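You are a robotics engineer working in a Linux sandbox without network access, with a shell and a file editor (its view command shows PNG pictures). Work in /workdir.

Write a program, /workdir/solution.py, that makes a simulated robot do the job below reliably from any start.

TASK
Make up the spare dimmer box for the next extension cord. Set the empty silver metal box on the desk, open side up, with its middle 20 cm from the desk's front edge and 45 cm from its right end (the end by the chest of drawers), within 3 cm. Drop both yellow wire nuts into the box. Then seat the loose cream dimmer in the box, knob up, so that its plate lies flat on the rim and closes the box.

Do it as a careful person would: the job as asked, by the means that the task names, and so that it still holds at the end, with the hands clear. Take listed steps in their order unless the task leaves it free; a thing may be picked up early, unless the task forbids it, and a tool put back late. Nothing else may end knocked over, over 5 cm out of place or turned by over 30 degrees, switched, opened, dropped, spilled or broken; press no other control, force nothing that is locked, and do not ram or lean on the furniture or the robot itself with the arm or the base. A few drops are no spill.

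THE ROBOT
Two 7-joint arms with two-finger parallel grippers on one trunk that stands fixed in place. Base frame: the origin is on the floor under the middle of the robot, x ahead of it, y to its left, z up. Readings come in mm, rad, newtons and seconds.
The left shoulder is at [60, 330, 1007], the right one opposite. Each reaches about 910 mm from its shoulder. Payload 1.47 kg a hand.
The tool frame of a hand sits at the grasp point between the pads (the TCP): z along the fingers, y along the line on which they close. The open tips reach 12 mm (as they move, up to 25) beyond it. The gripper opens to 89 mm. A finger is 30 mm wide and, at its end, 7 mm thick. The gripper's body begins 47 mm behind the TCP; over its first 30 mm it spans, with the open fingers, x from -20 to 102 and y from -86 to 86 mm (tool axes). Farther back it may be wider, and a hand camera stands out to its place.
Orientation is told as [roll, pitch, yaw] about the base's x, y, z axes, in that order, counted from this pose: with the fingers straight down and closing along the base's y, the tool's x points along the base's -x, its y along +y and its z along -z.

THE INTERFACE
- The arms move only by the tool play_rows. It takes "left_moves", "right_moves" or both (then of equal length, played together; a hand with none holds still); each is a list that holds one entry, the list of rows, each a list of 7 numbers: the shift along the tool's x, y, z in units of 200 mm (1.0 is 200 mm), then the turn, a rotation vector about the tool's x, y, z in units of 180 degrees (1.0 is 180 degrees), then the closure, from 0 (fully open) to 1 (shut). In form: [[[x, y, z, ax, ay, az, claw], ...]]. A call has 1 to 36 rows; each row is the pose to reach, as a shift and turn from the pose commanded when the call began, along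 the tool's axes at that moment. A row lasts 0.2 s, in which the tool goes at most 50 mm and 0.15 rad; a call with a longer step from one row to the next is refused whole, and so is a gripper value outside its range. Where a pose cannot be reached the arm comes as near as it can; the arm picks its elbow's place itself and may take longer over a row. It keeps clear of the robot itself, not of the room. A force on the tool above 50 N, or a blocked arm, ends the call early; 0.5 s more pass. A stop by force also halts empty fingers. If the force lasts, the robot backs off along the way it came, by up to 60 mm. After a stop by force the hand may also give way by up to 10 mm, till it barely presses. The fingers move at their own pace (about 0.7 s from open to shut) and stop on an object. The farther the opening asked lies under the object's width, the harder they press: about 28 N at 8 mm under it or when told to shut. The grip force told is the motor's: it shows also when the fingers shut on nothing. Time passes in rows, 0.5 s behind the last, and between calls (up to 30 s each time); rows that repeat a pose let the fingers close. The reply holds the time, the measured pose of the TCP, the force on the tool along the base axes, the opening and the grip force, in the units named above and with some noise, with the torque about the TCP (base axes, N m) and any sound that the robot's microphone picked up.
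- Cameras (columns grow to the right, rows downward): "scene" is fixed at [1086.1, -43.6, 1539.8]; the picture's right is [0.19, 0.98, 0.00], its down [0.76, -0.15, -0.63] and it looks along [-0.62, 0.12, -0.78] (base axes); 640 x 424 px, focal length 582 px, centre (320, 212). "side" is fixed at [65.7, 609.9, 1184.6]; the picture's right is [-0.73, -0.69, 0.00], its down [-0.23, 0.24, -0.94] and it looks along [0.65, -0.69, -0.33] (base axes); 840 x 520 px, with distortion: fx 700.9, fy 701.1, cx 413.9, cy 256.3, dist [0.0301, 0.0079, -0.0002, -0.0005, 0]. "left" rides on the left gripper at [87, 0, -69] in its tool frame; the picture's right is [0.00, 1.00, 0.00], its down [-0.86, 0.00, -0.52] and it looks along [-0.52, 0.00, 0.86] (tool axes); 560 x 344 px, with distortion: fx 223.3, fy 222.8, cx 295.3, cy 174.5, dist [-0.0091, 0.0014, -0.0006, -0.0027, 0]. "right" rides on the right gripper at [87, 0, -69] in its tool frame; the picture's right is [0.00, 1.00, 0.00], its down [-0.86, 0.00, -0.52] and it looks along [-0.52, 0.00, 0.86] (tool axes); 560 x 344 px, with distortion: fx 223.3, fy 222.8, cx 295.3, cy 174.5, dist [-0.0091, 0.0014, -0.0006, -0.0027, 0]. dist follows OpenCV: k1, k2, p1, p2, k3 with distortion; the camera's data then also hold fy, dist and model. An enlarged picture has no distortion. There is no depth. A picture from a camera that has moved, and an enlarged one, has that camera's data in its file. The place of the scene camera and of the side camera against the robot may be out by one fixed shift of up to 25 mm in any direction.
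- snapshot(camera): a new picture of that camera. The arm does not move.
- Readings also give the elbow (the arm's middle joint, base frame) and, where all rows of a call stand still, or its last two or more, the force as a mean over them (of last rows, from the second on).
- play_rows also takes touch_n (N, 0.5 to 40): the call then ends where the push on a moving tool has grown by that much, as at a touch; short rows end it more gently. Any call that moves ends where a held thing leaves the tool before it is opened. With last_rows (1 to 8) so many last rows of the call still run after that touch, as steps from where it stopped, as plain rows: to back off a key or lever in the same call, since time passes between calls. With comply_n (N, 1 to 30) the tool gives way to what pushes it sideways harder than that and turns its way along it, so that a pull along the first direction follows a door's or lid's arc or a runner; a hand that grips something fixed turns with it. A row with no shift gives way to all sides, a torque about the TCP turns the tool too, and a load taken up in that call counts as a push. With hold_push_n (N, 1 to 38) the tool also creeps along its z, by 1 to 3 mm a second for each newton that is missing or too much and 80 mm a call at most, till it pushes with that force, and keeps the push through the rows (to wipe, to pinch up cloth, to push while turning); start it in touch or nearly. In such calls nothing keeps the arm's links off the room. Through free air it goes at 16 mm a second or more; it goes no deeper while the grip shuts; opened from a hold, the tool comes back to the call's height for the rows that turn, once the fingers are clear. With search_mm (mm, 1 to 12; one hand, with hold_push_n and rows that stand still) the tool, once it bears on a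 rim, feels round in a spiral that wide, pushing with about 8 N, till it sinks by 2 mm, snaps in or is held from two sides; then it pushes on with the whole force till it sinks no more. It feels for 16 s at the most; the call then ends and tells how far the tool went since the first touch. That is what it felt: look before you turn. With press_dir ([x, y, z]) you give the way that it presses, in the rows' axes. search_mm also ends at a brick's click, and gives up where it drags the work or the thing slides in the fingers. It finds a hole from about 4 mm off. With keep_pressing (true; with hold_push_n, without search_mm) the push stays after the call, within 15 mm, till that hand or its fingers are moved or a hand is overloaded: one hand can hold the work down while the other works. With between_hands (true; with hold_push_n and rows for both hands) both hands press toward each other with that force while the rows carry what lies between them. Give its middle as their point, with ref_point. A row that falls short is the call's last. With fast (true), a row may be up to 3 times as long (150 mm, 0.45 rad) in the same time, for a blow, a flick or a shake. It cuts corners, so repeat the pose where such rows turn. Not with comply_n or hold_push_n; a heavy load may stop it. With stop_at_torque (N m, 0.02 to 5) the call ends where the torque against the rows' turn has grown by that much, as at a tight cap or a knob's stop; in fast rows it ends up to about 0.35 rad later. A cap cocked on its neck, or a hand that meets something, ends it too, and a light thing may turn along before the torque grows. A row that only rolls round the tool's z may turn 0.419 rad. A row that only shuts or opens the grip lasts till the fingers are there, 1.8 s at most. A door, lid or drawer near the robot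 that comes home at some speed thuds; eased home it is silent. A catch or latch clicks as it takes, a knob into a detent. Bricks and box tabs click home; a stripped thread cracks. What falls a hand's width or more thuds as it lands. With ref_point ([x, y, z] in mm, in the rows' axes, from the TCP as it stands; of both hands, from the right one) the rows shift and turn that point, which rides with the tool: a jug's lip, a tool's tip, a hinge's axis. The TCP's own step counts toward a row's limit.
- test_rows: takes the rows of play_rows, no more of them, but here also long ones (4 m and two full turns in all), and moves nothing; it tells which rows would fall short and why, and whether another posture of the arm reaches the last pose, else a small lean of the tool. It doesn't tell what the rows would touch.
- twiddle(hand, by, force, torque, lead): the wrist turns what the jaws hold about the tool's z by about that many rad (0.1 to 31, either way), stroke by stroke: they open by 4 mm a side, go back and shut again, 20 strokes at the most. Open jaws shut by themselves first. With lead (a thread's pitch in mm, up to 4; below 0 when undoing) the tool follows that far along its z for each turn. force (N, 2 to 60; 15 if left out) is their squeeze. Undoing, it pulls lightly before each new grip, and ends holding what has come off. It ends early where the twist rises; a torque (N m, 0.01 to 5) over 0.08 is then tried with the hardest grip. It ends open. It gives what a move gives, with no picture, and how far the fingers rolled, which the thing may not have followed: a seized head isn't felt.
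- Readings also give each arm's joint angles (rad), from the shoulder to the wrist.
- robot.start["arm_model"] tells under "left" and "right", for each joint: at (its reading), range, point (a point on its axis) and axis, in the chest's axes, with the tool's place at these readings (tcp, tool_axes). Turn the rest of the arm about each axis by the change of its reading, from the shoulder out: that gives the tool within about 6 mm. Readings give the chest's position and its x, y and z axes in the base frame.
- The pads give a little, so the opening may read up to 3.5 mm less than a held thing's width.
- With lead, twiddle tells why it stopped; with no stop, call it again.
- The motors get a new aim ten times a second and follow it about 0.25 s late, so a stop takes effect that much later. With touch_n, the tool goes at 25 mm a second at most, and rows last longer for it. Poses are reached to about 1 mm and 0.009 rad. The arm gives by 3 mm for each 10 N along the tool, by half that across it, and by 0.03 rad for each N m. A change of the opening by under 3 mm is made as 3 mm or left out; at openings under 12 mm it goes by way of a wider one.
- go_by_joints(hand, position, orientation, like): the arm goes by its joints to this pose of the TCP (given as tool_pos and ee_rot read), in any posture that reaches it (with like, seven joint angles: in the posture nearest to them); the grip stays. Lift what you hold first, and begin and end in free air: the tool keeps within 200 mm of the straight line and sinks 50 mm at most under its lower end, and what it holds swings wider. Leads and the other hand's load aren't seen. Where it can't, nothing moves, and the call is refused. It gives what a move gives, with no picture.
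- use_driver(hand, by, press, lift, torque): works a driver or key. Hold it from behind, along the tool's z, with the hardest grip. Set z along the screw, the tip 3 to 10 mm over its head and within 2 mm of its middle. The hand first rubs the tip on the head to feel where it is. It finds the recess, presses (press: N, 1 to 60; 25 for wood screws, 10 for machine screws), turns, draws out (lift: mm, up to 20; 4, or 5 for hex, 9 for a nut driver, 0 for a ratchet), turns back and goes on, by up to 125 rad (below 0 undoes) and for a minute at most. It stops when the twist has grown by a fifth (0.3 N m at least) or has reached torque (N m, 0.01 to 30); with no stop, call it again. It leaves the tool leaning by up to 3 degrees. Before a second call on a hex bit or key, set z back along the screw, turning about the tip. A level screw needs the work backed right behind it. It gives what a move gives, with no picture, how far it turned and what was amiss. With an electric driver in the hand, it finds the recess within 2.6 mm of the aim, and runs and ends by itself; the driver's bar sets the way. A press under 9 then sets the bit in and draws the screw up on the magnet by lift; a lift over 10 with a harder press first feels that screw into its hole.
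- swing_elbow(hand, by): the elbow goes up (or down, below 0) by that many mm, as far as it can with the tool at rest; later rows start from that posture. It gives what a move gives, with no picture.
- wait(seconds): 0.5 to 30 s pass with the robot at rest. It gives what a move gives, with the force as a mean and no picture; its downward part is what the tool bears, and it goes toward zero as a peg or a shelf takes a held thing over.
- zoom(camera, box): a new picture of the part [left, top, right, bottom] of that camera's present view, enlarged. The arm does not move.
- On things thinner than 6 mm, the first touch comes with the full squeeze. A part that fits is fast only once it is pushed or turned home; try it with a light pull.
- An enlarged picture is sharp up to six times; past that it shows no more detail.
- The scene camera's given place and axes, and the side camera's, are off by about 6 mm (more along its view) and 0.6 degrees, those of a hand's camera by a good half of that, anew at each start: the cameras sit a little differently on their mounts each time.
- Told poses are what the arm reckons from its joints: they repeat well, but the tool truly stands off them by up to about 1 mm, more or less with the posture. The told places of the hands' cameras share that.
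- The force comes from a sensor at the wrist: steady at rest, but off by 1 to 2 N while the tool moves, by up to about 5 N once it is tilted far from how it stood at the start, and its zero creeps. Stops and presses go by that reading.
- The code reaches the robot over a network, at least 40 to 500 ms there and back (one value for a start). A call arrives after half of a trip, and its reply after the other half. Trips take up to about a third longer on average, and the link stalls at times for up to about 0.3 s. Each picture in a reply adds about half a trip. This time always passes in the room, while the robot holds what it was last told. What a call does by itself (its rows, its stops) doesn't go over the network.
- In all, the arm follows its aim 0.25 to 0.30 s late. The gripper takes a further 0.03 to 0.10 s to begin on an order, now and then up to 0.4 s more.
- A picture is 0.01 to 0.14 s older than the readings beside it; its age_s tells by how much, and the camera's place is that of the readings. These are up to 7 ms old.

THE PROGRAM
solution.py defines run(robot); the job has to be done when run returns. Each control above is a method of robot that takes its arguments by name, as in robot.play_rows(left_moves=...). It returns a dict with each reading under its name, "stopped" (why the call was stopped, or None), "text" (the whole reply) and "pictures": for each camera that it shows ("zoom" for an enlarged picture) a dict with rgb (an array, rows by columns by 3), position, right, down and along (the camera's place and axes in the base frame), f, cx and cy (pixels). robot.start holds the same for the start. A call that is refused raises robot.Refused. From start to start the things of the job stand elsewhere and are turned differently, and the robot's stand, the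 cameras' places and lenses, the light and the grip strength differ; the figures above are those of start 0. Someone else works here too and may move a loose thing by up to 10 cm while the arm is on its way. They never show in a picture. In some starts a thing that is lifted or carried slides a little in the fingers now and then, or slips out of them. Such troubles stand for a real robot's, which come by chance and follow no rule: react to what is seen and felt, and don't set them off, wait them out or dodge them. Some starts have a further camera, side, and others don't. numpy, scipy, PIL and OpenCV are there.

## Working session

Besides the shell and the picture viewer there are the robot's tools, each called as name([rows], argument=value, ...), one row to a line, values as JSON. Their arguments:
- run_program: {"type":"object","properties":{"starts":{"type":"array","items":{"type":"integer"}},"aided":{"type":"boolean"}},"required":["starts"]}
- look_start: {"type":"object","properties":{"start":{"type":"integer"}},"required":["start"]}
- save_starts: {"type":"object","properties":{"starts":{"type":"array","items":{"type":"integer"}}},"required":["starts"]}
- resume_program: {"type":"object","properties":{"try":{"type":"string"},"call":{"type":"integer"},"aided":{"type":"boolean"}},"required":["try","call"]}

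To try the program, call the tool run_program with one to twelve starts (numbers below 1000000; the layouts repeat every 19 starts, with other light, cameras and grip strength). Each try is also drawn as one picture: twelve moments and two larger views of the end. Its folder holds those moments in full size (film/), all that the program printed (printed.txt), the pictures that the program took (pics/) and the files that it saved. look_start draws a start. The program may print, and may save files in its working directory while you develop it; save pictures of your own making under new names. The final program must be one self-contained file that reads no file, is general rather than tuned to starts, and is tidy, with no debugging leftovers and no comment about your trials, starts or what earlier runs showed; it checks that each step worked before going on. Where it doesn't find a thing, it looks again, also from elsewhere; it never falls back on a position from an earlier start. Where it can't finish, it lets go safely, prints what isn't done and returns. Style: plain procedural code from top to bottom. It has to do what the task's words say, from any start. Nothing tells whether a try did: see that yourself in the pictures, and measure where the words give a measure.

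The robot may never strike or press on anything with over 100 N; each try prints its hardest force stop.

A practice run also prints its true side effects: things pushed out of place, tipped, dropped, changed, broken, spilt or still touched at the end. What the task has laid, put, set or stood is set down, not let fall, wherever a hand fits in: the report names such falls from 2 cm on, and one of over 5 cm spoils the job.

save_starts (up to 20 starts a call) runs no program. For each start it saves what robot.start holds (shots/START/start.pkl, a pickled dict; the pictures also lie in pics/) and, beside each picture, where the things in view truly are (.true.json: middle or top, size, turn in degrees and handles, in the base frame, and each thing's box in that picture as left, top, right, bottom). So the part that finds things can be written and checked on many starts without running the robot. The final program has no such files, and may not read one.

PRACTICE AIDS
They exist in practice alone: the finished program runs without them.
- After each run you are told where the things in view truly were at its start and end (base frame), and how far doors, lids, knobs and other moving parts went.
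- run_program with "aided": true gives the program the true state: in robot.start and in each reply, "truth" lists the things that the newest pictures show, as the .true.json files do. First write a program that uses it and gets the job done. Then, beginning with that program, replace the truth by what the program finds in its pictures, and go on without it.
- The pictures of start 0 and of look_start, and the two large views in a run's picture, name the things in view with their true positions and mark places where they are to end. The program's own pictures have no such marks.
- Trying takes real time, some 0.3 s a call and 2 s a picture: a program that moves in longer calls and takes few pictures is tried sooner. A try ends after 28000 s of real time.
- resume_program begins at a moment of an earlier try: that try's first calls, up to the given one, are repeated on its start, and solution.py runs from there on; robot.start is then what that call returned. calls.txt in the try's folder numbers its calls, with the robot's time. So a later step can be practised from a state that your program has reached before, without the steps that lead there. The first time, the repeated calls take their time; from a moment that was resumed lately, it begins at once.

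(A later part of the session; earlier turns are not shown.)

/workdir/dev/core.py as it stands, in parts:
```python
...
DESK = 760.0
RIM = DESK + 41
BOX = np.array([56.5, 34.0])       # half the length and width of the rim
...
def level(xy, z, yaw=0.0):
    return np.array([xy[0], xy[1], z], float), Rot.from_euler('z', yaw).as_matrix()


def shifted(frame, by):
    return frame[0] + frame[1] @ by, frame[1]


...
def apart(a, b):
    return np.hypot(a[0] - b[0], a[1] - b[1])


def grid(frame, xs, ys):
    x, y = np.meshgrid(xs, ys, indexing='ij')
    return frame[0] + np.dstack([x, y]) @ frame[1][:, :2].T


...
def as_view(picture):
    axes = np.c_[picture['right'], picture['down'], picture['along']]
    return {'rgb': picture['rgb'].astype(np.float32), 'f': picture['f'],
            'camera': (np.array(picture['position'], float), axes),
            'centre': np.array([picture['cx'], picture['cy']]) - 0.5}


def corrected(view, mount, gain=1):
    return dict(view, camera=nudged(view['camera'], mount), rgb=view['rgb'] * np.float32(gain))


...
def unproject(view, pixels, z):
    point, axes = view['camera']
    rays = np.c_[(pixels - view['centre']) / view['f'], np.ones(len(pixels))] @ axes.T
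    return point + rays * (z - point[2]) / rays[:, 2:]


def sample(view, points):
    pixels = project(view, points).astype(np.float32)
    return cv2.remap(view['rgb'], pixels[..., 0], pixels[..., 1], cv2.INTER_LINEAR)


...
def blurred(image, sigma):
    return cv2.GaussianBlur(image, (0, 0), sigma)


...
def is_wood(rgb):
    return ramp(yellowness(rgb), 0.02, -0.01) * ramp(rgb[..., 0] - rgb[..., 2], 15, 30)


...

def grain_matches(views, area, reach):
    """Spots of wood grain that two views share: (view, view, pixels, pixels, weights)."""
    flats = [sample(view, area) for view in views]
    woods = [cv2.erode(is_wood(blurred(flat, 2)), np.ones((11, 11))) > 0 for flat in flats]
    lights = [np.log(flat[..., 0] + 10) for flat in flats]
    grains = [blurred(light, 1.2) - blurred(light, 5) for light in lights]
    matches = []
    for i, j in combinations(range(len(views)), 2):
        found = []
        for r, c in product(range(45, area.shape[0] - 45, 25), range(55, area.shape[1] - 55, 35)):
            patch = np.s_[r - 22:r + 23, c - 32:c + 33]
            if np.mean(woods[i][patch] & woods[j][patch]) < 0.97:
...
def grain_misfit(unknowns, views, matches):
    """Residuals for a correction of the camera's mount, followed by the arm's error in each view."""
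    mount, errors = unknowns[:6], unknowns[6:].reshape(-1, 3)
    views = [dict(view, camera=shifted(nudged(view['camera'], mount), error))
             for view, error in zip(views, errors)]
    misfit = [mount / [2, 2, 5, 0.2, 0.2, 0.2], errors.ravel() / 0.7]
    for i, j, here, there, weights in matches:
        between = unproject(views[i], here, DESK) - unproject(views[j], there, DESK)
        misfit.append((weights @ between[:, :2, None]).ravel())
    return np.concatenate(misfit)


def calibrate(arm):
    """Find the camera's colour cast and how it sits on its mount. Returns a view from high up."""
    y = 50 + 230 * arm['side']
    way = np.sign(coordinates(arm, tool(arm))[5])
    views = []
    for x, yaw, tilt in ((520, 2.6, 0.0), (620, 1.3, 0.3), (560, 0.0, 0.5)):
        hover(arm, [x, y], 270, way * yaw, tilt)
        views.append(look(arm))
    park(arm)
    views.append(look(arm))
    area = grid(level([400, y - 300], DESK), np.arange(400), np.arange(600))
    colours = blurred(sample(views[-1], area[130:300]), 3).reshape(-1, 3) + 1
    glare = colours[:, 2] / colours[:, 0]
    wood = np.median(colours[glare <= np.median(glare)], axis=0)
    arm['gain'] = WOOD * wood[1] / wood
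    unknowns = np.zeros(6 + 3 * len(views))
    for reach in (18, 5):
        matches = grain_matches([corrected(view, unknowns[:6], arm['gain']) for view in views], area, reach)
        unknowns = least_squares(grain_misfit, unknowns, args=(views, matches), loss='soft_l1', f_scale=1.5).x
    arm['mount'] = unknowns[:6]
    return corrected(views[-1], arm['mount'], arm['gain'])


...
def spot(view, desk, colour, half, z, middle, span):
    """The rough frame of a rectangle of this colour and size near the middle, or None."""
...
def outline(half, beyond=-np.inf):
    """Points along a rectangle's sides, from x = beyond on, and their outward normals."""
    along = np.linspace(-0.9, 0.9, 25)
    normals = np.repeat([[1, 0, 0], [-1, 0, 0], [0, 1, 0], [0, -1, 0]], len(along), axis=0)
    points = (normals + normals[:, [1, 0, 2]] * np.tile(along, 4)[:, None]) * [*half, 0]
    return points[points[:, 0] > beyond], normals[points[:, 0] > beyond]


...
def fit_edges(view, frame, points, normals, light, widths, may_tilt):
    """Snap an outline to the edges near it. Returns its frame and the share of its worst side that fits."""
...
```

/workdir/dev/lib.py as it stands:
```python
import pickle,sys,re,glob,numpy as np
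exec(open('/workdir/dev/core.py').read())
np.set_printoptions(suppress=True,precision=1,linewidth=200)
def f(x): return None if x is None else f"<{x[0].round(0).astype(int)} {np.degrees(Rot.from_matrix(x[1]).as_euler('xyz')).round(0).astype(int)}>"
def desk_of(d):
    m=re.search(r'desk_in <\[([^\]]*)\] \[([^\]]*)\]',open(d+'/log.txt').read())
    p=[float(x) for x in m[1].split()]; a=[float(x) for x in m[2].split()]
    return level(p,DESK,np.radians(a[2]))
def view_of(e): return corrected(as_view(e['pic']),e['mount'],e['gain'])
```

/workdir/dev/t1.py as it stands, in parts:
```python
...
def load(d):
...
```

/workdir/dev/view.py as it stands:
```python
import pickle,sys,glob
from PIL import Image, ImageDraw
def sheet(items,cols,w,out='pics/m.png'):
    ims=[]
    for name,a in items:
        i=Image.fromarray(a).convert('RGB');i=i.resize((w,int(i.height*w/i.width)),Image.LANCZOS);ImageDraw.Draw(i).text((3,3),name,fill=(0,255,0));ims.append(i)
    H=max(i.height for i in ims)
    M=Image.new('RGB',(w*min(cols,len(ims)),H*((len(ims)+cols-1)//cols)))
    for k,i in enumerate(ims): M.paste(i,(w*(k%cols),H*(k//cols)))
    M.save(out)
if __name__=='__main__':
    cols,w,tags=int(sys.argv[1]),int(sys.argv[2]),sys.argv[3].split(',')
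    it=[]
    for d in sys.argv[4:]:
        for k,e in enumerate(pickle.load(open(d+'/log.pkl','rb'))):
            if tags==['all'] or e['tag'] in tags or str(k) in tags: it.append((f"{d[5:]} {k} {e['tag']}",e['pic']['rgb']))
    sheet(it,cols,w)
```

View /workdir/pics/m.png

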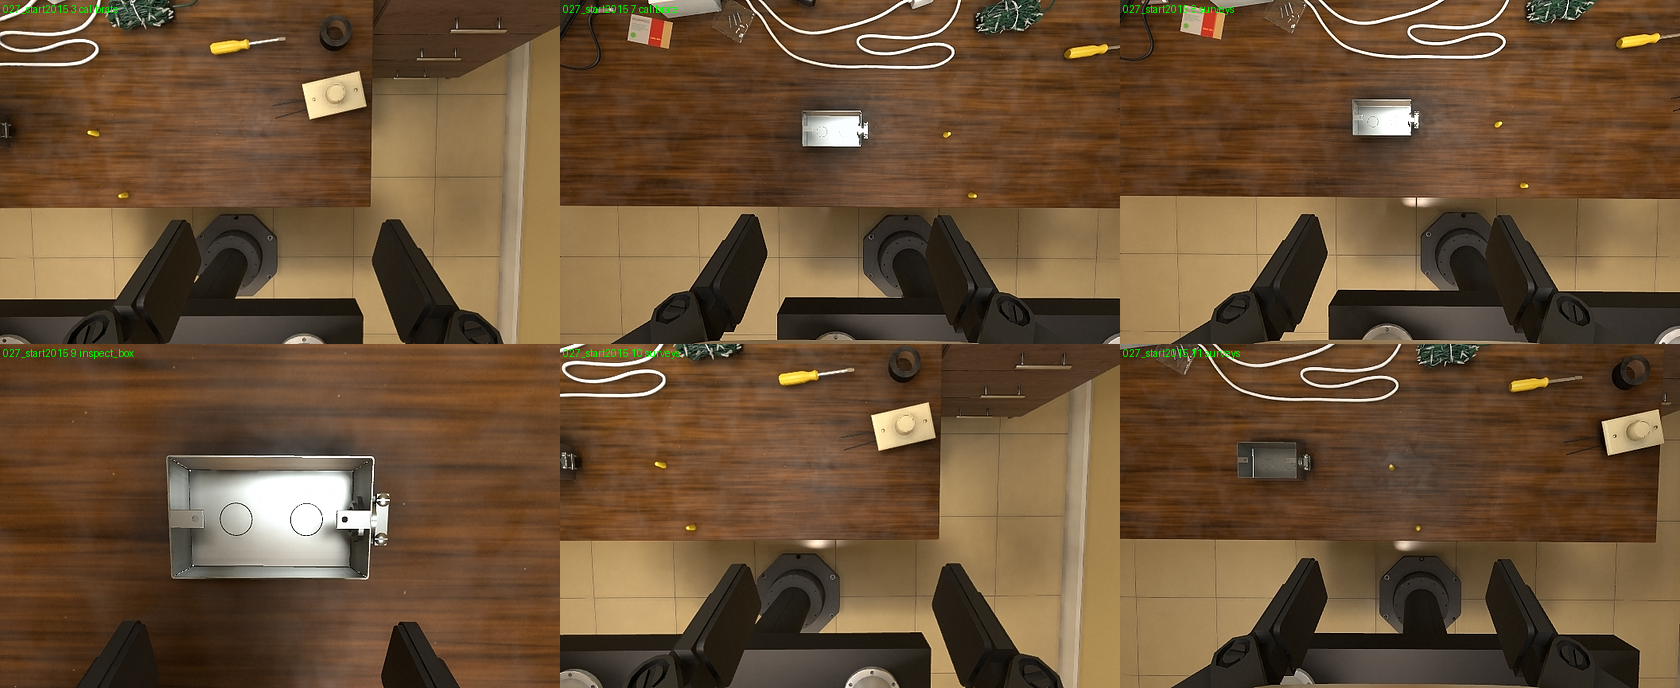

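```bash
cd /workdir && cat > dev/cal.py <<'E'
import sys; sys.path.insert(0,'dev')
from lib import *
def cal(views, side, gain, verbose=False):
    y=50+230*side
    area = grid(level([400, y - 300], DESK), np.arange(400), np.arange(600))
    unknowns = np.zeros(6 + 3 * len(views)); out=[]
    for reach_ in (18, 5):
        matches = grain_matches([corrected(view, unknowns[:6], gain) for view in views], area, reach_)
        r = least_squares(grain_misfit, unknowns, args=(views, matches), loss='soft_l1', f_scale=1.5); unknowns=r.x
        out.append(([(i,j,len(h)) for i,j,h,_,_ in matches], unknowns[:6].copy(), np.std(r.fun[18:]) if len(r.fun)>18 else 0))
    return out
if __name__=='__main__':
  seen=set()
  for d in sorted(glob.glob('runs/02[1567]_*')):
    s=d.split('start')[1]
    if s in seen: continue
    seen.add(s)
    L=pickle.load(open(d+'/log.pkl','rb')); desk=desk_of(d)
    for h,side in (('right',-1),('left',1)):
        E=[e for e in L if e['hand']==h]
        o=cal([as_view(e['pic']) for e in E[:4]],side,E[-1]['gain'])
        zs=[]
        for e in E:
            if e['tag']=='inspect_box':
                v=view_of(e); b=spot(v,desk,is_steel,BOX,RIM,v['camera'][0],(130,150))
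                if b and apart(b[0],v['camera'][0])<14:
                    fr,sh=fit_edges(v,b,*outline(BOX),steel_light,[6,3,1.5],False)
                    if sh>.5: zs.append(fr[0][2]-RIM)
        print(s,h[0],[n for _,_,n in o[0][0]],o[0][1][:3],[n for _,_,n in o[1][0]],o[1][1],round(o[1][2],2),'dz',np.round(np.median(zs),1) if zs else None)
E
python3 dev/cal.py
```

```text
14 r [29, 40, 53, 21, 28, 52] [-1.1  0.2  8.8] [24, 40, 50, 22, 29, 52] [-1.   0.4  8.4 -0.2 -0.3 -0. ] 0.5 dz 0.3
14 l [39, 63, 70, 44, 45, 88] [ 1.4 -1.1  4.2] [39, 63, 70, 42, 42, 89] [ 1.4 -0.8  2.8  0.  -0.  -0.3] 0.47 dz -0.6
15 r [46, 64, 81, 55, 61, 100] [-2.4  2.9  0.1] [47, 72, 82, 55, 54, 99] [-2.5  2.8 -0.1 -0.3  0.1  0.1] 0.38 dz -0.8
15 l [68, 67, 81, 72, 79, 89] [ 2.9 -0.5  1.2] [67, 68, 80, 73, 81, 91] [ 3.  -0.4  1.  -0.2  0.1 -0.2] 0.46 dz -0.9
7 r [49, 67, 80, 47, 56, 94] [ 1.9 -0.  -7. ] [58, 75, 91, 54, 64, 101] [ 2.   0.1 -7.3 -0.  -0.2  0.1] 0.31 dz -0.3
7 l [57, 82, 90, 64, 69, 113] [1.4 0.9 0.8] [56, 81, 93, 64, 70, 113] [1.4 0.9 0.5 0.2 0.2 0.5] 0.4 dz -0.1
8 r [44, 64, 72, 45, 49, 104] [ 3.2 -4.3 -6.8] [44, 68, 75, 49, 50, 102] [ 3.3 -4.2 -7.1 -0.2  0.  -0.3] 0.43 dz -0.2
8 l [46, 67, 77, 48, 57, 106] [-0.5 -1.7 -1.7] [50, 72, 86, 52, 60, 103] [-0.5 -1.4 -2.2  0.4  0.1 -0.2] 0.54 dz -0.9
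0 r [38, 53, 63, 39, 45, 80] [ 0.9  1.7 -1.7] [39, 57, 62, 44, 43, 81] [ 1.   1.8 -1.9  0.2 -0.2  0.3] 0.36 dz -0.2
0 l [56, 69, 78, 63, 69, 107] [ 3.6 -4.3  1.3] [57, 71, 81, 62, 68, 108] [ 3.7 -4.2  1.   0.1  0.   0.7] 0.54 dz 0.1
1 r [58, 73, 84, 72, 83, 109] [-0.9  1.  -1. ] [61, 77, 88, 74, 76, 111] [-0.8  1.1 -1.6  0.   0.  -0.2] 0.37 dz -0.3
1 l [55, 72, 94, 62, 73, 109] [ -8.6 -37.4 175.4] [] [ 0.  0. -0.  0.  0.  0.] 0 dz 2.8
12 r [47, 66, 68, 47, 44, 82] [-1.8  0.  -6. ] [47, 73, 79, 49, 44, 83] [-1.8  0.1 -6.1  0.3 -0.   0.1] 0.35 dz -1.4
12 l [58, 79, 83, 57, 61, 101] [-2.  -2.2 -3.6] [62, 81, 85, 62, 65, 101] [-2.  -2.1 -3.7  0.1  0.  -0.1] 0.29 dz -0.3
13 r [31, 41, 45, 30, 36, 60] [-2.9  0.2 -0.4] [27, 39, 40, 32, 36, 60] [-2.9  0.2 -0.7  0.2 -0.2  0.1] 0.28 dz None
13 l [39, 66, 71, 41, 44, 90] [1.9 0.5 1.3] [37, 64, 70, 41, 43, 90] [ 1.9  0.6  1.1  0.  -0.2 -0.2] 0.44 dz -0.5
16 r [32, 41, 50, 27, 36, 56] [-0.6  2.5  2.5] [31, 40, 48, 27, 35, 57] [-0.6  2.5  2.3  0.2  0.2  0.1] 0.48 dz -1.0
16 l [52, 79, 84, 56, 57, 99] [-0.4 -1.  -2.8] [52, 81, 84, 55, 57, 99] [-0.4 -0.9 -3.4  0.2 -0.2  0.2] 0.68 dz -1.3
17 r [33, 49, 62, 45, 49, 79] [-2.4  0.3 -5.2] [34, 56, 63, 47, 46, 80] [-2.4  0.3 -5.6  0.1  0.   0.2] 0.38 dz -0.6
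17 l [46, 64, 91, 51, 64, 116] [-1.  -0.1 17.4] [37, 55, 70, 41, 28, 67] [-0.8  3.6  4.1  0.1  0.4  0.2] 1.22 dz -2.9
18 r [54, 69, 84, 46, 57, 84] [ 1.9  0.6 -4.9] [56, 76, 87, 50, 55, 88] [ 1.9  0.7 -5.1  0.1 -0.   0.2] 0.32 dz -0.5
18 l [50, 56, 57, 49, 51, 71] [ 1.7 -1.2  0.9] [46, 54, 56, 48, 49, 71] [ 1.4 -1.   0.5  0.1  0.   0.1] 0.59 dz -0.8
2 r [74, 89, 104, 74, 82, 112] [ 2.1  0.5 -1.1] [75, 89, 103, 75, 81, 108] [ 2.1  0.6 -1.4 -0.  -0.1 -0.4] 0.44 dz 0.0
2 l [66, 88, 99, 71, 76, 119] [-0.1 -0.5  7.4] [60, 84, 96, 68, 73, 118] [-0.1 -0.5  7.3  0.5  0.1  0.1] 0.67 dz -0.2
3 r [41, 52, 59, 55, 55, 89] [-0.6 -1.3 -2. ] [46, 61, 69, 58, 53, 91] [-0.6 -1.  -2.4  0.7  0.1  0.2] 0.43 dz 1.1
3 l [51, 61, 84, 57, 69, 112] [-2.3 -3.6  3. ] [46, 62, 84, 55, 66, 108] [-2.3 -3.   1.  -0.  -0.   0.6] 1.01 dz -4.2
4 r [70, 79, 91, 70, 75, 101] [-1.2  0.7  3.6] [68, 78, 90, 67, 69, 100] [-1.2  0.8  3.4  0.2  0.   0.1] 0.26 dz 0.1
4 l [51, 60, 72, 51, 62, 98] [ 0.5  2.1 -0.4] [49, 59, 71, 50, 60, 98] [ 0.5  2.4 -0.8  0.3  0.2 -0.1] 0.5 dz -0.8
6 r [48, 68, 80, 51, 59, 93] [-0.7  0.9 -2.9] [48, 68, 83, 51, 58, 90] [-0.5  1.  -3.1 -0.1  0.2 -0.2] 0.4 dz 0.5
6 l [71, 83, 88, 76, 82, 111] [ 2.6 -0.3  3.5] [70, 80, 88, 74, 80, 111] [ 2.6 -0.3  3.5  0.1 -0.   0.1] 0.48 dz -0.8
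9 r [59, 72, 89, 58, 62, 101] [ 1.8  1.6 -3. ] [60, 82, 92, 62, 61, 105] [ 1.9  1.4 -3.4 -0.2  0.3  0.1] 0.38 dz -0.7
9 l [62, 70, 84, 65, 70, 100] [ 1.2  0.7 -1. ] [61, 69, 85, 63, 68, 99] [ 1.2  1.2 -3.3  0.2 -0.1  0. ] 0.62 dz -1.7
2000 r [33, 47, 53, 30, 35, 68] [-2.3 -2.2 -9.5] [33, 56, 64, 33, 38, 71] [ -2.2  -2.2 -10.    0.4  -0.1   0.1] 0.38 dz None
2000 l [69, 87, 92, 72, 76, 110] [-2.9  1.7  6.7] [65, 86, 90, 66, 69, 108] [-2.8  1.8  6.5  0.2 -0.1  0.6] 0.29 dz 0.5
2001 r [52, 69, 84, 52, 61, 95] [-0.4 -1.2  1.4] [49, 68, 83, 52, 60, 93] [-0.4 -1.1  0.9  0.2 -0.   0.1] 0.33 dz 0.0
2001 l [71, 83, 86, 75, 77, 111] [ 2.7 -3.3  4.3] [70, 82, 84, 76, 79, 110] [ 2.7 -3.2  4.1  0.2 -0.  -0.1] 0.4 dz 0.0
2002 r [58, 76, 90, 59, 67, 107] [-1.7  0.7  0.2] [57, 76, 90, 58, 63, 107] [-1.7  0.7 -0.1  0.2 -0.1  0.2] 0.3 dz 0.6
2002 l [54, 74, 81, 62, 68, 109] [-2.3  1.6 -0.3] [53, 74, 83, 62, 65, 111] [-2.3  1.6 -0.4  0.1  0.1  0.1] 0.41 dz -1.4
2003 r [50, 56, 77, 43, 60, 83] [-0.9  0.2 -4.7] [49, 59, 77, 44, 59, 87] [-0.7  0.3 -5.  -0.1  0.   0.2] 0.44 dz -0.5
2003 l [40, 62, 68, 46, 54, 102] [-0.3 -2.3 -4.6] [47, 71, 79, 49, 55, 102] [-0.4 -1.9 -5.   0.4  0.  -0. ] 0.57 dz -0.8
2004 r [58, 76, 89, 61, 67, 104] [-0.4  1.4 -0.4] [58, 76, 89, 61, 62, 101] [-0.4  1.4 -0.7  0.1 -0.1  0.1] 0.32 dz -0.3
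2004 l [62, 69, 82, 65, 71, 99] [2.5 0.2 1.9] [64, 67, 84, 62, 71, 97] [ 2.5  0.8 -0.4  0.2  0.   0.1] 0.74 dz -2.0
2005 r [31, 47, 59, 36, 41, 73] [-3.2  1.6 -0.3] [36, 49, 61, 33, 39, 71] [-3.2  1.5 -0.6  0.4 -0.4  0.4] 0.35 dz -0.4
2005 l [49, 71, 76, 49, 52, 87] [ 0.2 -0.8  1.1] [48, 71, 76, 48, 51, 87] [ 0.2 -0.7  1.1 -0.2  0.1 -0.2] 0.33 dz -0.4
2006 r [54, 66, 78, 48, 54, 88] [ 2.1 -0.6  2.2] [50, 65, 77, 48, 50, 86] [ 2.2 -0.6  1.9  0.1  0.1  0.5] 0.36 dz 0.2
2006 l [33, 52, 61, 43, 47, 92] [-0.9  2.   0.9] [30, 49, 58, 44, 43, 95] [-0.8  1.9  0.4 -0.1  0.2  0. ] 0.72 dz -1.7
2007 r [40, 58, 64, 39, 41, 83] [3.7 1.  5. ] [40, 60, 65, 40, 40, 83] [ 3.9  0.8  4.7  0.4  0.2 -0. ] 0.45 dz 0.5
2007 l [49, 73, 79, 55, 55, 98] [-0.8  3.7 -6.4] [53, 81, 87, 58, 58, 100] [-0.8  3.8 -6.5  0.1  0.   0.1] 0.25 dz -1.6
2008 r [35, 47, 49, 33, 35, 72] [-0.2  0.3  0.2] [35, 47, 47, 34, 29, 70] [-0.2  0.3 -0.3  0.2 -0.   0.1] 0.66 dz 0.7
2008 l [57, 72, 78, 56, 59, 96] [-2.   0.2 12.1] [49, 68, 76, 51, 54, 91] [-2.   0.2 11.9  0.1  0.1 -0. ] 0.36 dz -0.6
2009 r [27, 41, 52, 24, 30, 57] [ 2.  -1.4  4.8] [26, 42, 52, 23, 28, 56] [ 2.  -1.4  4.7  0.2  0.   0.2] 0.37 dz 0.1
2009 l [36, 58, 61, 37, 39, 85] [-3.5 -0.4 -3.3] [40, 60, 64, 42, 44, 86] [-3.6 -0.6 -3.2  0.3  0.2 -0.4] 0.35 dz -0.1
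2010 r [51, 69, 79, 60, 62, 103] [ 0.6 -1.5  1.4] [50, 73, 84, 61, 59, 103] [ 0.6 -1.3  1.3  0.1 -0.3  0.7] 0.5 dz -0.5
2010 l [75, 79, 100, 85, 93, 106] [-0.2  1.2  0.3] [74, 78, 96, 81, 89, 106] [-0.3  1.3 -0.2 -0.1 -0.3  0.4] 0.68 dz -3.0
2011 r [35, 45, 57, 31, 36, 59] [-1.4  0.4 -2.1] [33, 46, 57, 31, 36, 61] [-1.4  0.4 -2.2  0.1 -0.1  0.1] 0.41 dz 0.2
2011 l [56, 82, 89, 56, 58, 102] [1.5 1.3 4.6] [52, 83, 90, 52, 55, 103] [ 1.4  1.4  4.3  0.4 -0.1 -0.3] 0.4 dz -1.0
2012 r [34, 50, 57, 47, 47, 81] [0.9 2.  2.7] [34, 50, 58, 47, 43, 79] [0.8 2.3 2.2 0.3 0.1 0.1] 0.46 dz -0.3
2012 l [48, 65, 84, 55, 67, 113] [-0.5 -1.7 12.9] [41, 62, 83, 50, 60, 114] [-0.6 -1.5 11.7  0.2 -0.1  0. ] 0.7 dz -0.9
2013 r [50, 67, 78, 44, 52, 87] [-1.  -2.8  5.6] [48, 66, 74, 45, 51, 86] [-0.9 -2.6  5.   0.1  0.1  0.1] 0.52 dz -0.5
2013 l [49, 58, 65, 49, 54, 75] [2.4 2.2 0.4] [50, 58, 64, 49, 52, 75] [ 2.4  2.1  0.2 -0.  -0.   0. ] 0.31 dz -0.0
2014 r [36, 51, 58, 39, 43, 83] [ 1.8  0.5 -2.5] [35, 54, 65, 41, 42, 81] [ 1.9  0.7 -2.6  0.3 -0.2  0.1] 0.47 dz -0.4
2014 l [54, 68, 79, 62, 70, 108] [ 0.2 -1.6 -2.3] [59, 71, 81, 62, 71, 110] [ 0.3 -1.6 -2.5  0.1  0.4 -0.5] 0.53 dz -0.6
2015 r [66, 81, 89, 80, 85, 116] [ 1.9 -0.6  6. ] [59, 75, 88, 78, 76, 114] [ 1.8 -0.6  5.6  0.1  0.   0.4] 0.39 dz None
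2015 l [51, 70, 93, 62, 76, 112] [ 0.3 -6.5 31.6] [39, 53, 23, 45, 19, 23] [ 2.1 -0.3  6.7  0.6 -0.1 -0. ] 2.04 dz -10.1
2016 r [75, 87, 103, 77, 84, 112] [ 0.5  0.9 -3.3] [77, 90, 105, 77, 83, 111] [ 0.5  1.  -3.6  0.1 -0.2 -0. ] 0.28 dz -0.2
2016 l [60, 87, 94, 66, 70, 116] [1.5 0.3 6.1] [56, 85, 96, 64, 69, 118] [1.6 0.2 6.4 0.2 0.3 0.4] 0.79 dz -0.7
2017 r [44, 57, 65, 57, 59, 92] [-0.1  0.1 -2.8] [45, 58, 65, 55, 52, 91] [-0.   0.3 -3.3 -0.  -0.1  0.1] 0.43 dz -0.5
2017 l [55, 59, 76, 62, 74, 110] [ 2.  -3.3 12.9] [50, 59, 73, 50, 65, 105] [ 1.9 -1.6  7.2  0.6 -0.2  0.5] 0.96 dz -2.3
2018 r [57, 64, 85, 52, 66, 87] [ 0.3  2.2 -5.5] [64, 71, 90, 58, 66, 84] [ 0.4  2.4 -6.   0.  -0.   0.7] 0.56 dz -2.3
2018 l [41, 60, 70, 49, 54, 99] [ 3.4  2.9 -5.7] [42, 59, 68, 50, 57, 98] [ 3.3  3.2 -6.3  0.1 -0.3 -0.4] 0.48 dz -0.4
2019 r [34, 45, 61, 30, 33, 69] [0.2 3.5 1.2] [32, 51, 63, 28, 32, 71] [0.4 3.7 1.  0.1 0.1 0.3] 0.35 dz -1.5
2019 l [68, 92, 99, 67, 70, 112] [ 2.2 -0.2  6.4] [65, 89, 96, 65, 68, 110] [ 2.2 -0.2  6.4 -0.1 -0.   0.3] 0.32 dz 0.0
2020 r [47, 57, 72, 42, 60, 85] [ 1.   0.7 -1.2] [46, 56, 70, 41, 59, 82] [ 1.   0.9 -1.7  0.1 -0.3  0.3] 0.42 dz -1.0
2020 l [49, 73, 77, 55, 59, 106] [ 0.8 -0.5 -3.9] [48, 75, 81, 53, 59, 106] [ 0.9 -0.4 -4.2  0.1 -0.2 -0.1] 0.33 dz -1.0
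2021 r [48, 58, 70, 47, 58, 97] [-0.1  1.2 -3.2] [53, 60, 78, 51, 60, 99] [ 0.   1.3 -3.6 -0.2 -0.1  0.1] 0.41 dz -0.2
2021 l [50, 79, 85, 58, 58, 113] [ 0.8  0.8 -4.6] [51, 80, 87, 59, 62, 116] [ 0.7  0.9 -4.7  0.1  0.1  0. ] 0.43 dz -1.4
2022 r [54, 69, 81, 58, 66, 101] [1.2 1.9 0.2] [53, 71, 80, 61, 62, 102] [ 1.2  1.9 -0.1  0.  -0.2  0.2] 0.44 dz -0.2
2022 l [74, 69, 83, 71, 76, 91] [ 0.5  0.3 14. ] [67, 63, 80, 63, 72, 88] [ 0.3  0.5 12.9 -0.1  0.1 -0.1] 0.45 dz 0.1
```

```bash
cd /workdir && cat > /tmp/a.py <<'E'
import sys; sys.path.insert(0,'dev')
from lib import *
from view import sheet
items=[]
for d in ['runs/027_start2015','runs/025_start1']:
    L=pickle.load(open(d+'/log.pkl','rb')); E=[e for e in L if e['hand']=='left']
    views=[corrected(as_view(e['pic']),np.zeros(6),E[-1]['gain']) for e in E[:4]]
    area = grid(level([400, 280 - 300], DESK), np.arange(400), np.arange(600))
    M=grain_matches(views,area,18)
    for i,j,h,t,w in M:
        if d.endswith('1') and j!=3: continue
        a=unproject(views[i],h,DESK); b=unproject(views[j],t,DESK)
        im=np.clip(0.5*sample(views[i],area)+0.5*sample(views[j],area),0,255).astype(np.uint8).copy()
        for p,q in zip(a,b):
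            p0=(int(p[1]+20),int(p[0]-400)); p1=(int(p[1]+20+3*(q-p)[1]),int(p[0]-400+3*(q-p)[0]))
            cv2.line(im,p0,p1,(0,255,255),1); cv2.circle(im,p0,2,(0,255,0),-1)
        items.append((f'{d[5:]} {i}{j}',im))
sheet(items,3,520)
E
python3 /tmp/a.py
```

```text
(no output)
```

View /workdir/pics/m.png

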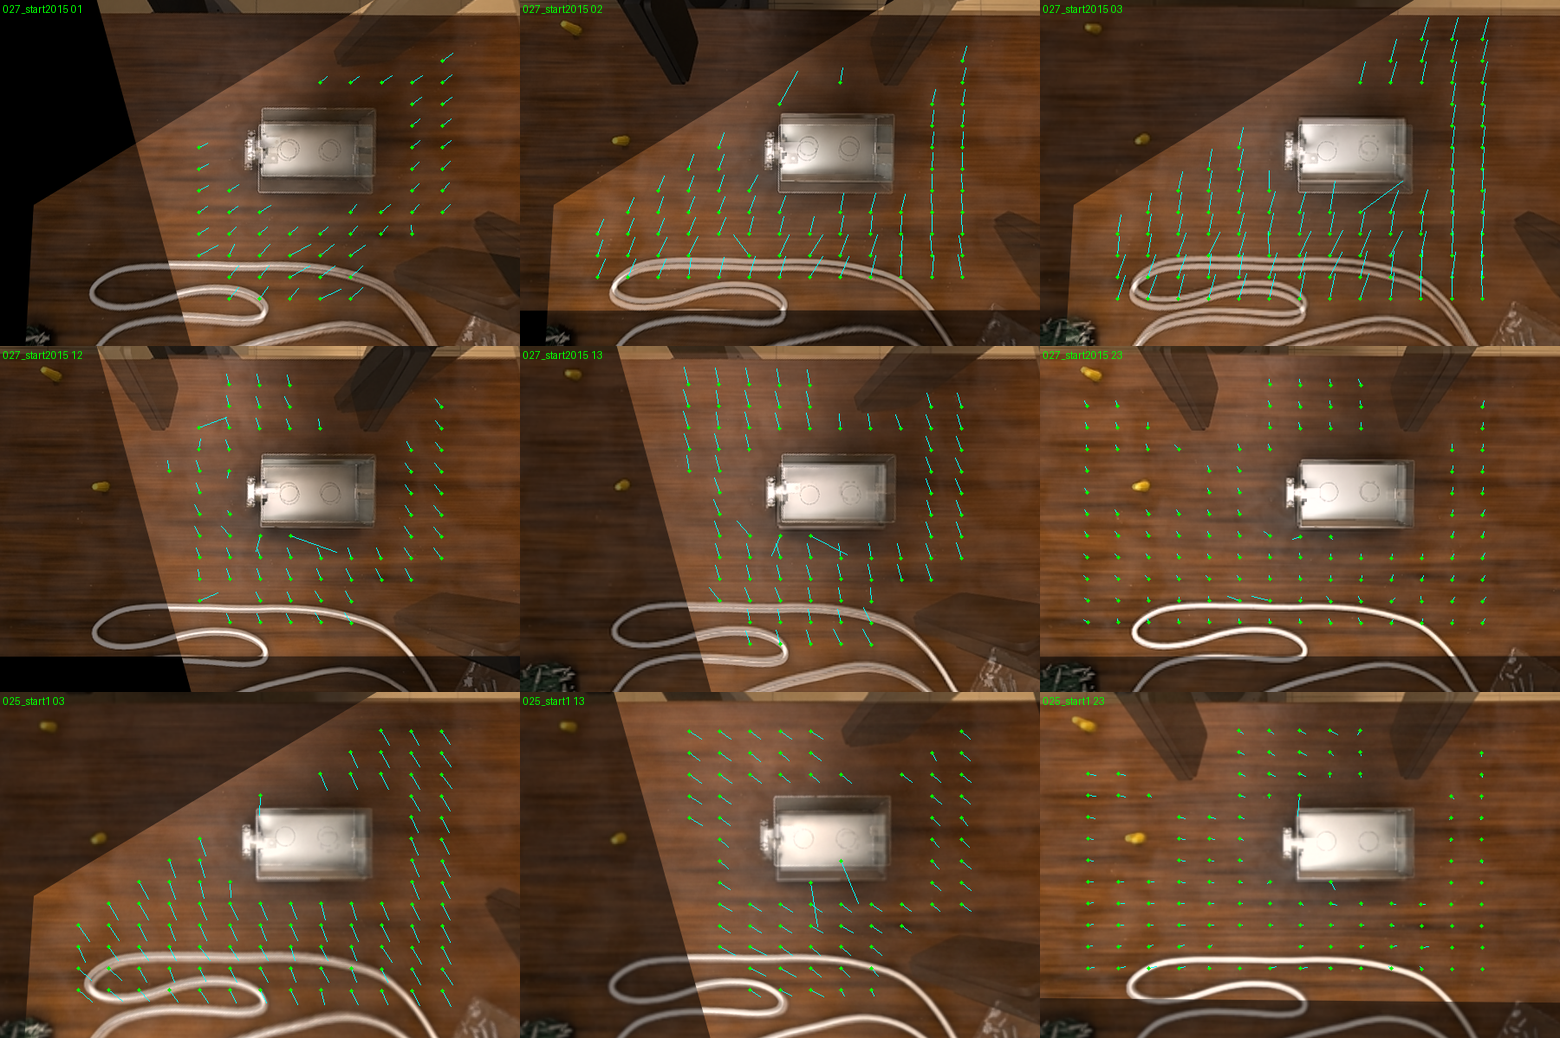

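```bash
cd /workdir && cat > dev/cal2.py <<'E'
import sys; sys.path.insert(0,'dev')
import lib
from lib import *
from multiprocessing import Pool
src=open('dev/core.py').read()
def variant(mask,loss,norm,fs):
    g=dict(vars(lib))
    i=src.index('def grain_matches'); j=src.index('def calibrate')
    s=src[i:j]
    if mask: s=s.replace("is_wood(blurred(flat, 2))","_w(blurred(flat, 2))")
    g['_w']=lambda rgb: is_wood(rgb)*(rgb[...,0]>mask*rgb[...,1])
    if norm: s=s.replace("misfit.append((weights @ between[:, :2, None]).ravel())","misfit.append((weights @ between[:, :2, None]).ravel()*(1+mount[2]/330))")
    exec(s,g)
    def cal(views,side,gain):
        y=50+230*side
        area = grid(level([400, y - 300], DESK), np.arange(400), np.arange(600))
        u = np.zeros(18)
        for r_ in (18, 5):
            m = g['grain_matches']([corrected(view, u[:6], gain) for view in views], area, r_)
            r = least_squares(g['grain_misfit'], u, args=(views, m), loss=loss, f_scale=fs); u=r.x
        return u[:6], min([len(x[2]) for x in m]) if len(m)==6 else 0, np.std(r.fun[18:])
    return cal
V=[(0,'soft_l1',0,1.5),(1.3,'soft_l1',0,1.5),(1.3,'soft_l1',1,1.5),(1.36,'soft_l1',1,1.5),(1.3,'soft_l1',1,.5),(1.25,'soft_l1',1,1.5)]
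C=[variant(*v) for v in V]
def job(a):
    d,h,side=a; cv2.setNumThreads(1)
    L=pickle.load(open(d+'/log.pkl','rb')); desk=desk_of(d)
    E=[e for e in L if e['hand']==h]; out=[]
    for c in C:
        m,n,sd=c([as_view(e['pic']) for e in E[:4]],side,E[-1]['gain'])
        zs=[]
        for e in [e for e in E if e['tag']=='inspect_box'][:4]:
            v=corrected(as_view(e['pic']),m,e['gain']); T=[t for t in e['truth'] if t['name'].startswith('galv')]
            if not T or T[0]['tilt']>1: continue
            b=shifted(level(T[0]['centre'],RIM,np.radians(T[0]['yaw'])),[-7.5,0,0])
            if apart(b[0],v['camera'][0])<20:
                fr,sh=fit_edges(v,b,*outline(BOX),steel_light,[4,3,1.5],False)
                if sh>.5: zs.append(fr[0]-b[0])
        out.append(np.r_[np.median(zs,0) if zs else [np.nan]*3,n,sd])
    return out
if __name__=='__main__':
    D={d.split('start')[1]:d for d in sorted(glob.glob('runs/02[1567]_*'))}
    J=[(d,h,s) for d in D.values() for h,s in (('right',-1),('left',1))]
    R=np.array(Pool(6).map(job,J)); np.set_printoptions(precision=2)
    for k,v in enumerate(V):
        for s in (0,1):
            r=R[s::2,k]; print(v,'rl'[s],'mean',np.nanmean(r,0),'sd',np.nanstd(r,0)[:3],'max',np.nanmax(np.abs(r),0)[[0,1,2,4]],'minN',r[:,3].min(),np.isnan(r[:,0]).sum())
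E
nproc; time OMP_NUM_THREADS=1 OPENBLAS_NUM_THREADS=1 python3 dev/cal2.py 2>&1 | grep -v Warn | tail -14
```

```text
2
  arrmean = um.true_divide(arrmean, div, out=arrmean,
  ret = ret.dtype.type(ret / rcount)
(0, 'soft_l1', 0, 1.5) r mean [-0.18  0.1  -0.29 45.28  0.4 ] sd [0.7  0.81 0.63] max [1.71 2.4  2.29 0.66] minN 22.0 2
(0, 'soft_l1', 0, 1.5) l mean [ 0.34  0.32 -1.1  50.38  0.57] sd [0.7  0.72 1.81] max [ 2.52  2.04 10.08  2.04] minN 0.0 0
(1.3, 'soft_l1', 0, 1.5) r mean [-0.18  0.09 -0.25 42.26  0.38] sd [0.7  0.8  0.64] max [1.71 2.39 2.27 0.65] minN 9.0 2
(1.3, 'soft_l1', 0, 1.5) l mean [ 0.28  0.29 -0.3  40.49  0.31] sd [0.62 0.71 0.63] max [1.53 2.04 1.44 0.62] minN 19.0 0
(1.3, 'soft_l1', 1, 1.5) r mean [-0.19  0.08  0.19 42.44  0.38] sd [0.7  0.8  0.64] max [1.71 2.4  1.71 0.67] minN 9.0 2
(1.3, 'soft_l1', 1, 1.5) l mean [ 0.26  0.3   0.03 40.49  0.31] sd [0.62 0.72 0.64] max [1.51 2.05 1.78 0.61] minN 19.0 0
(1.36, 'soft_l1', 1, 1.5) r mean [-0.16  0.08  0.17 31.54  0.36] sd [0.71 0.81 0.63] max [1.72 2.44 1.58 0.73] minN 0.0 2
(1.36, 'soft_l1', 1, 1.5) l mean [ 0.28  0.3   0.04 29.72  0.3 ] sd [0.63 0.73 0.65] max [1.54 2.07 1.82 0.63] minN 10.0 0
(1.3, 'soft_l1', 1, 0.5) r mean [-0.18  0.09  0.23 42.38  0.38] sd [0.7  0.8  0.64] max [1.7  2.37 1.68 0.67] minN 7.0 2
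(1.3, 'soft_l1', 1, 0.5) l mean [ 0.27  0.28  0.04 40.51  0.32] sd [0.64 0.71 0.61] max [1.56 2.03 1.78 0.62] minN 18.0 0
(1.25, 'soft_l1', 1, 1.5) r mean [-0.19  0.09  0.2  44.97  0.39] sd [0.7  0.81 0.63] max [1.71 2.39 1.65 0.66] minN 22.0 2
(1.25, 'soft_l1', 1, 1.5) l mean [ 0.25  0.29  0.03 45.9   0.32] sd [0.62 0.72 0.64] max [1.46 2.06 1.78 0.61] minN 24.0 0
real	2m22.779s
user	4m24.481s
sys	0m13.936s
```

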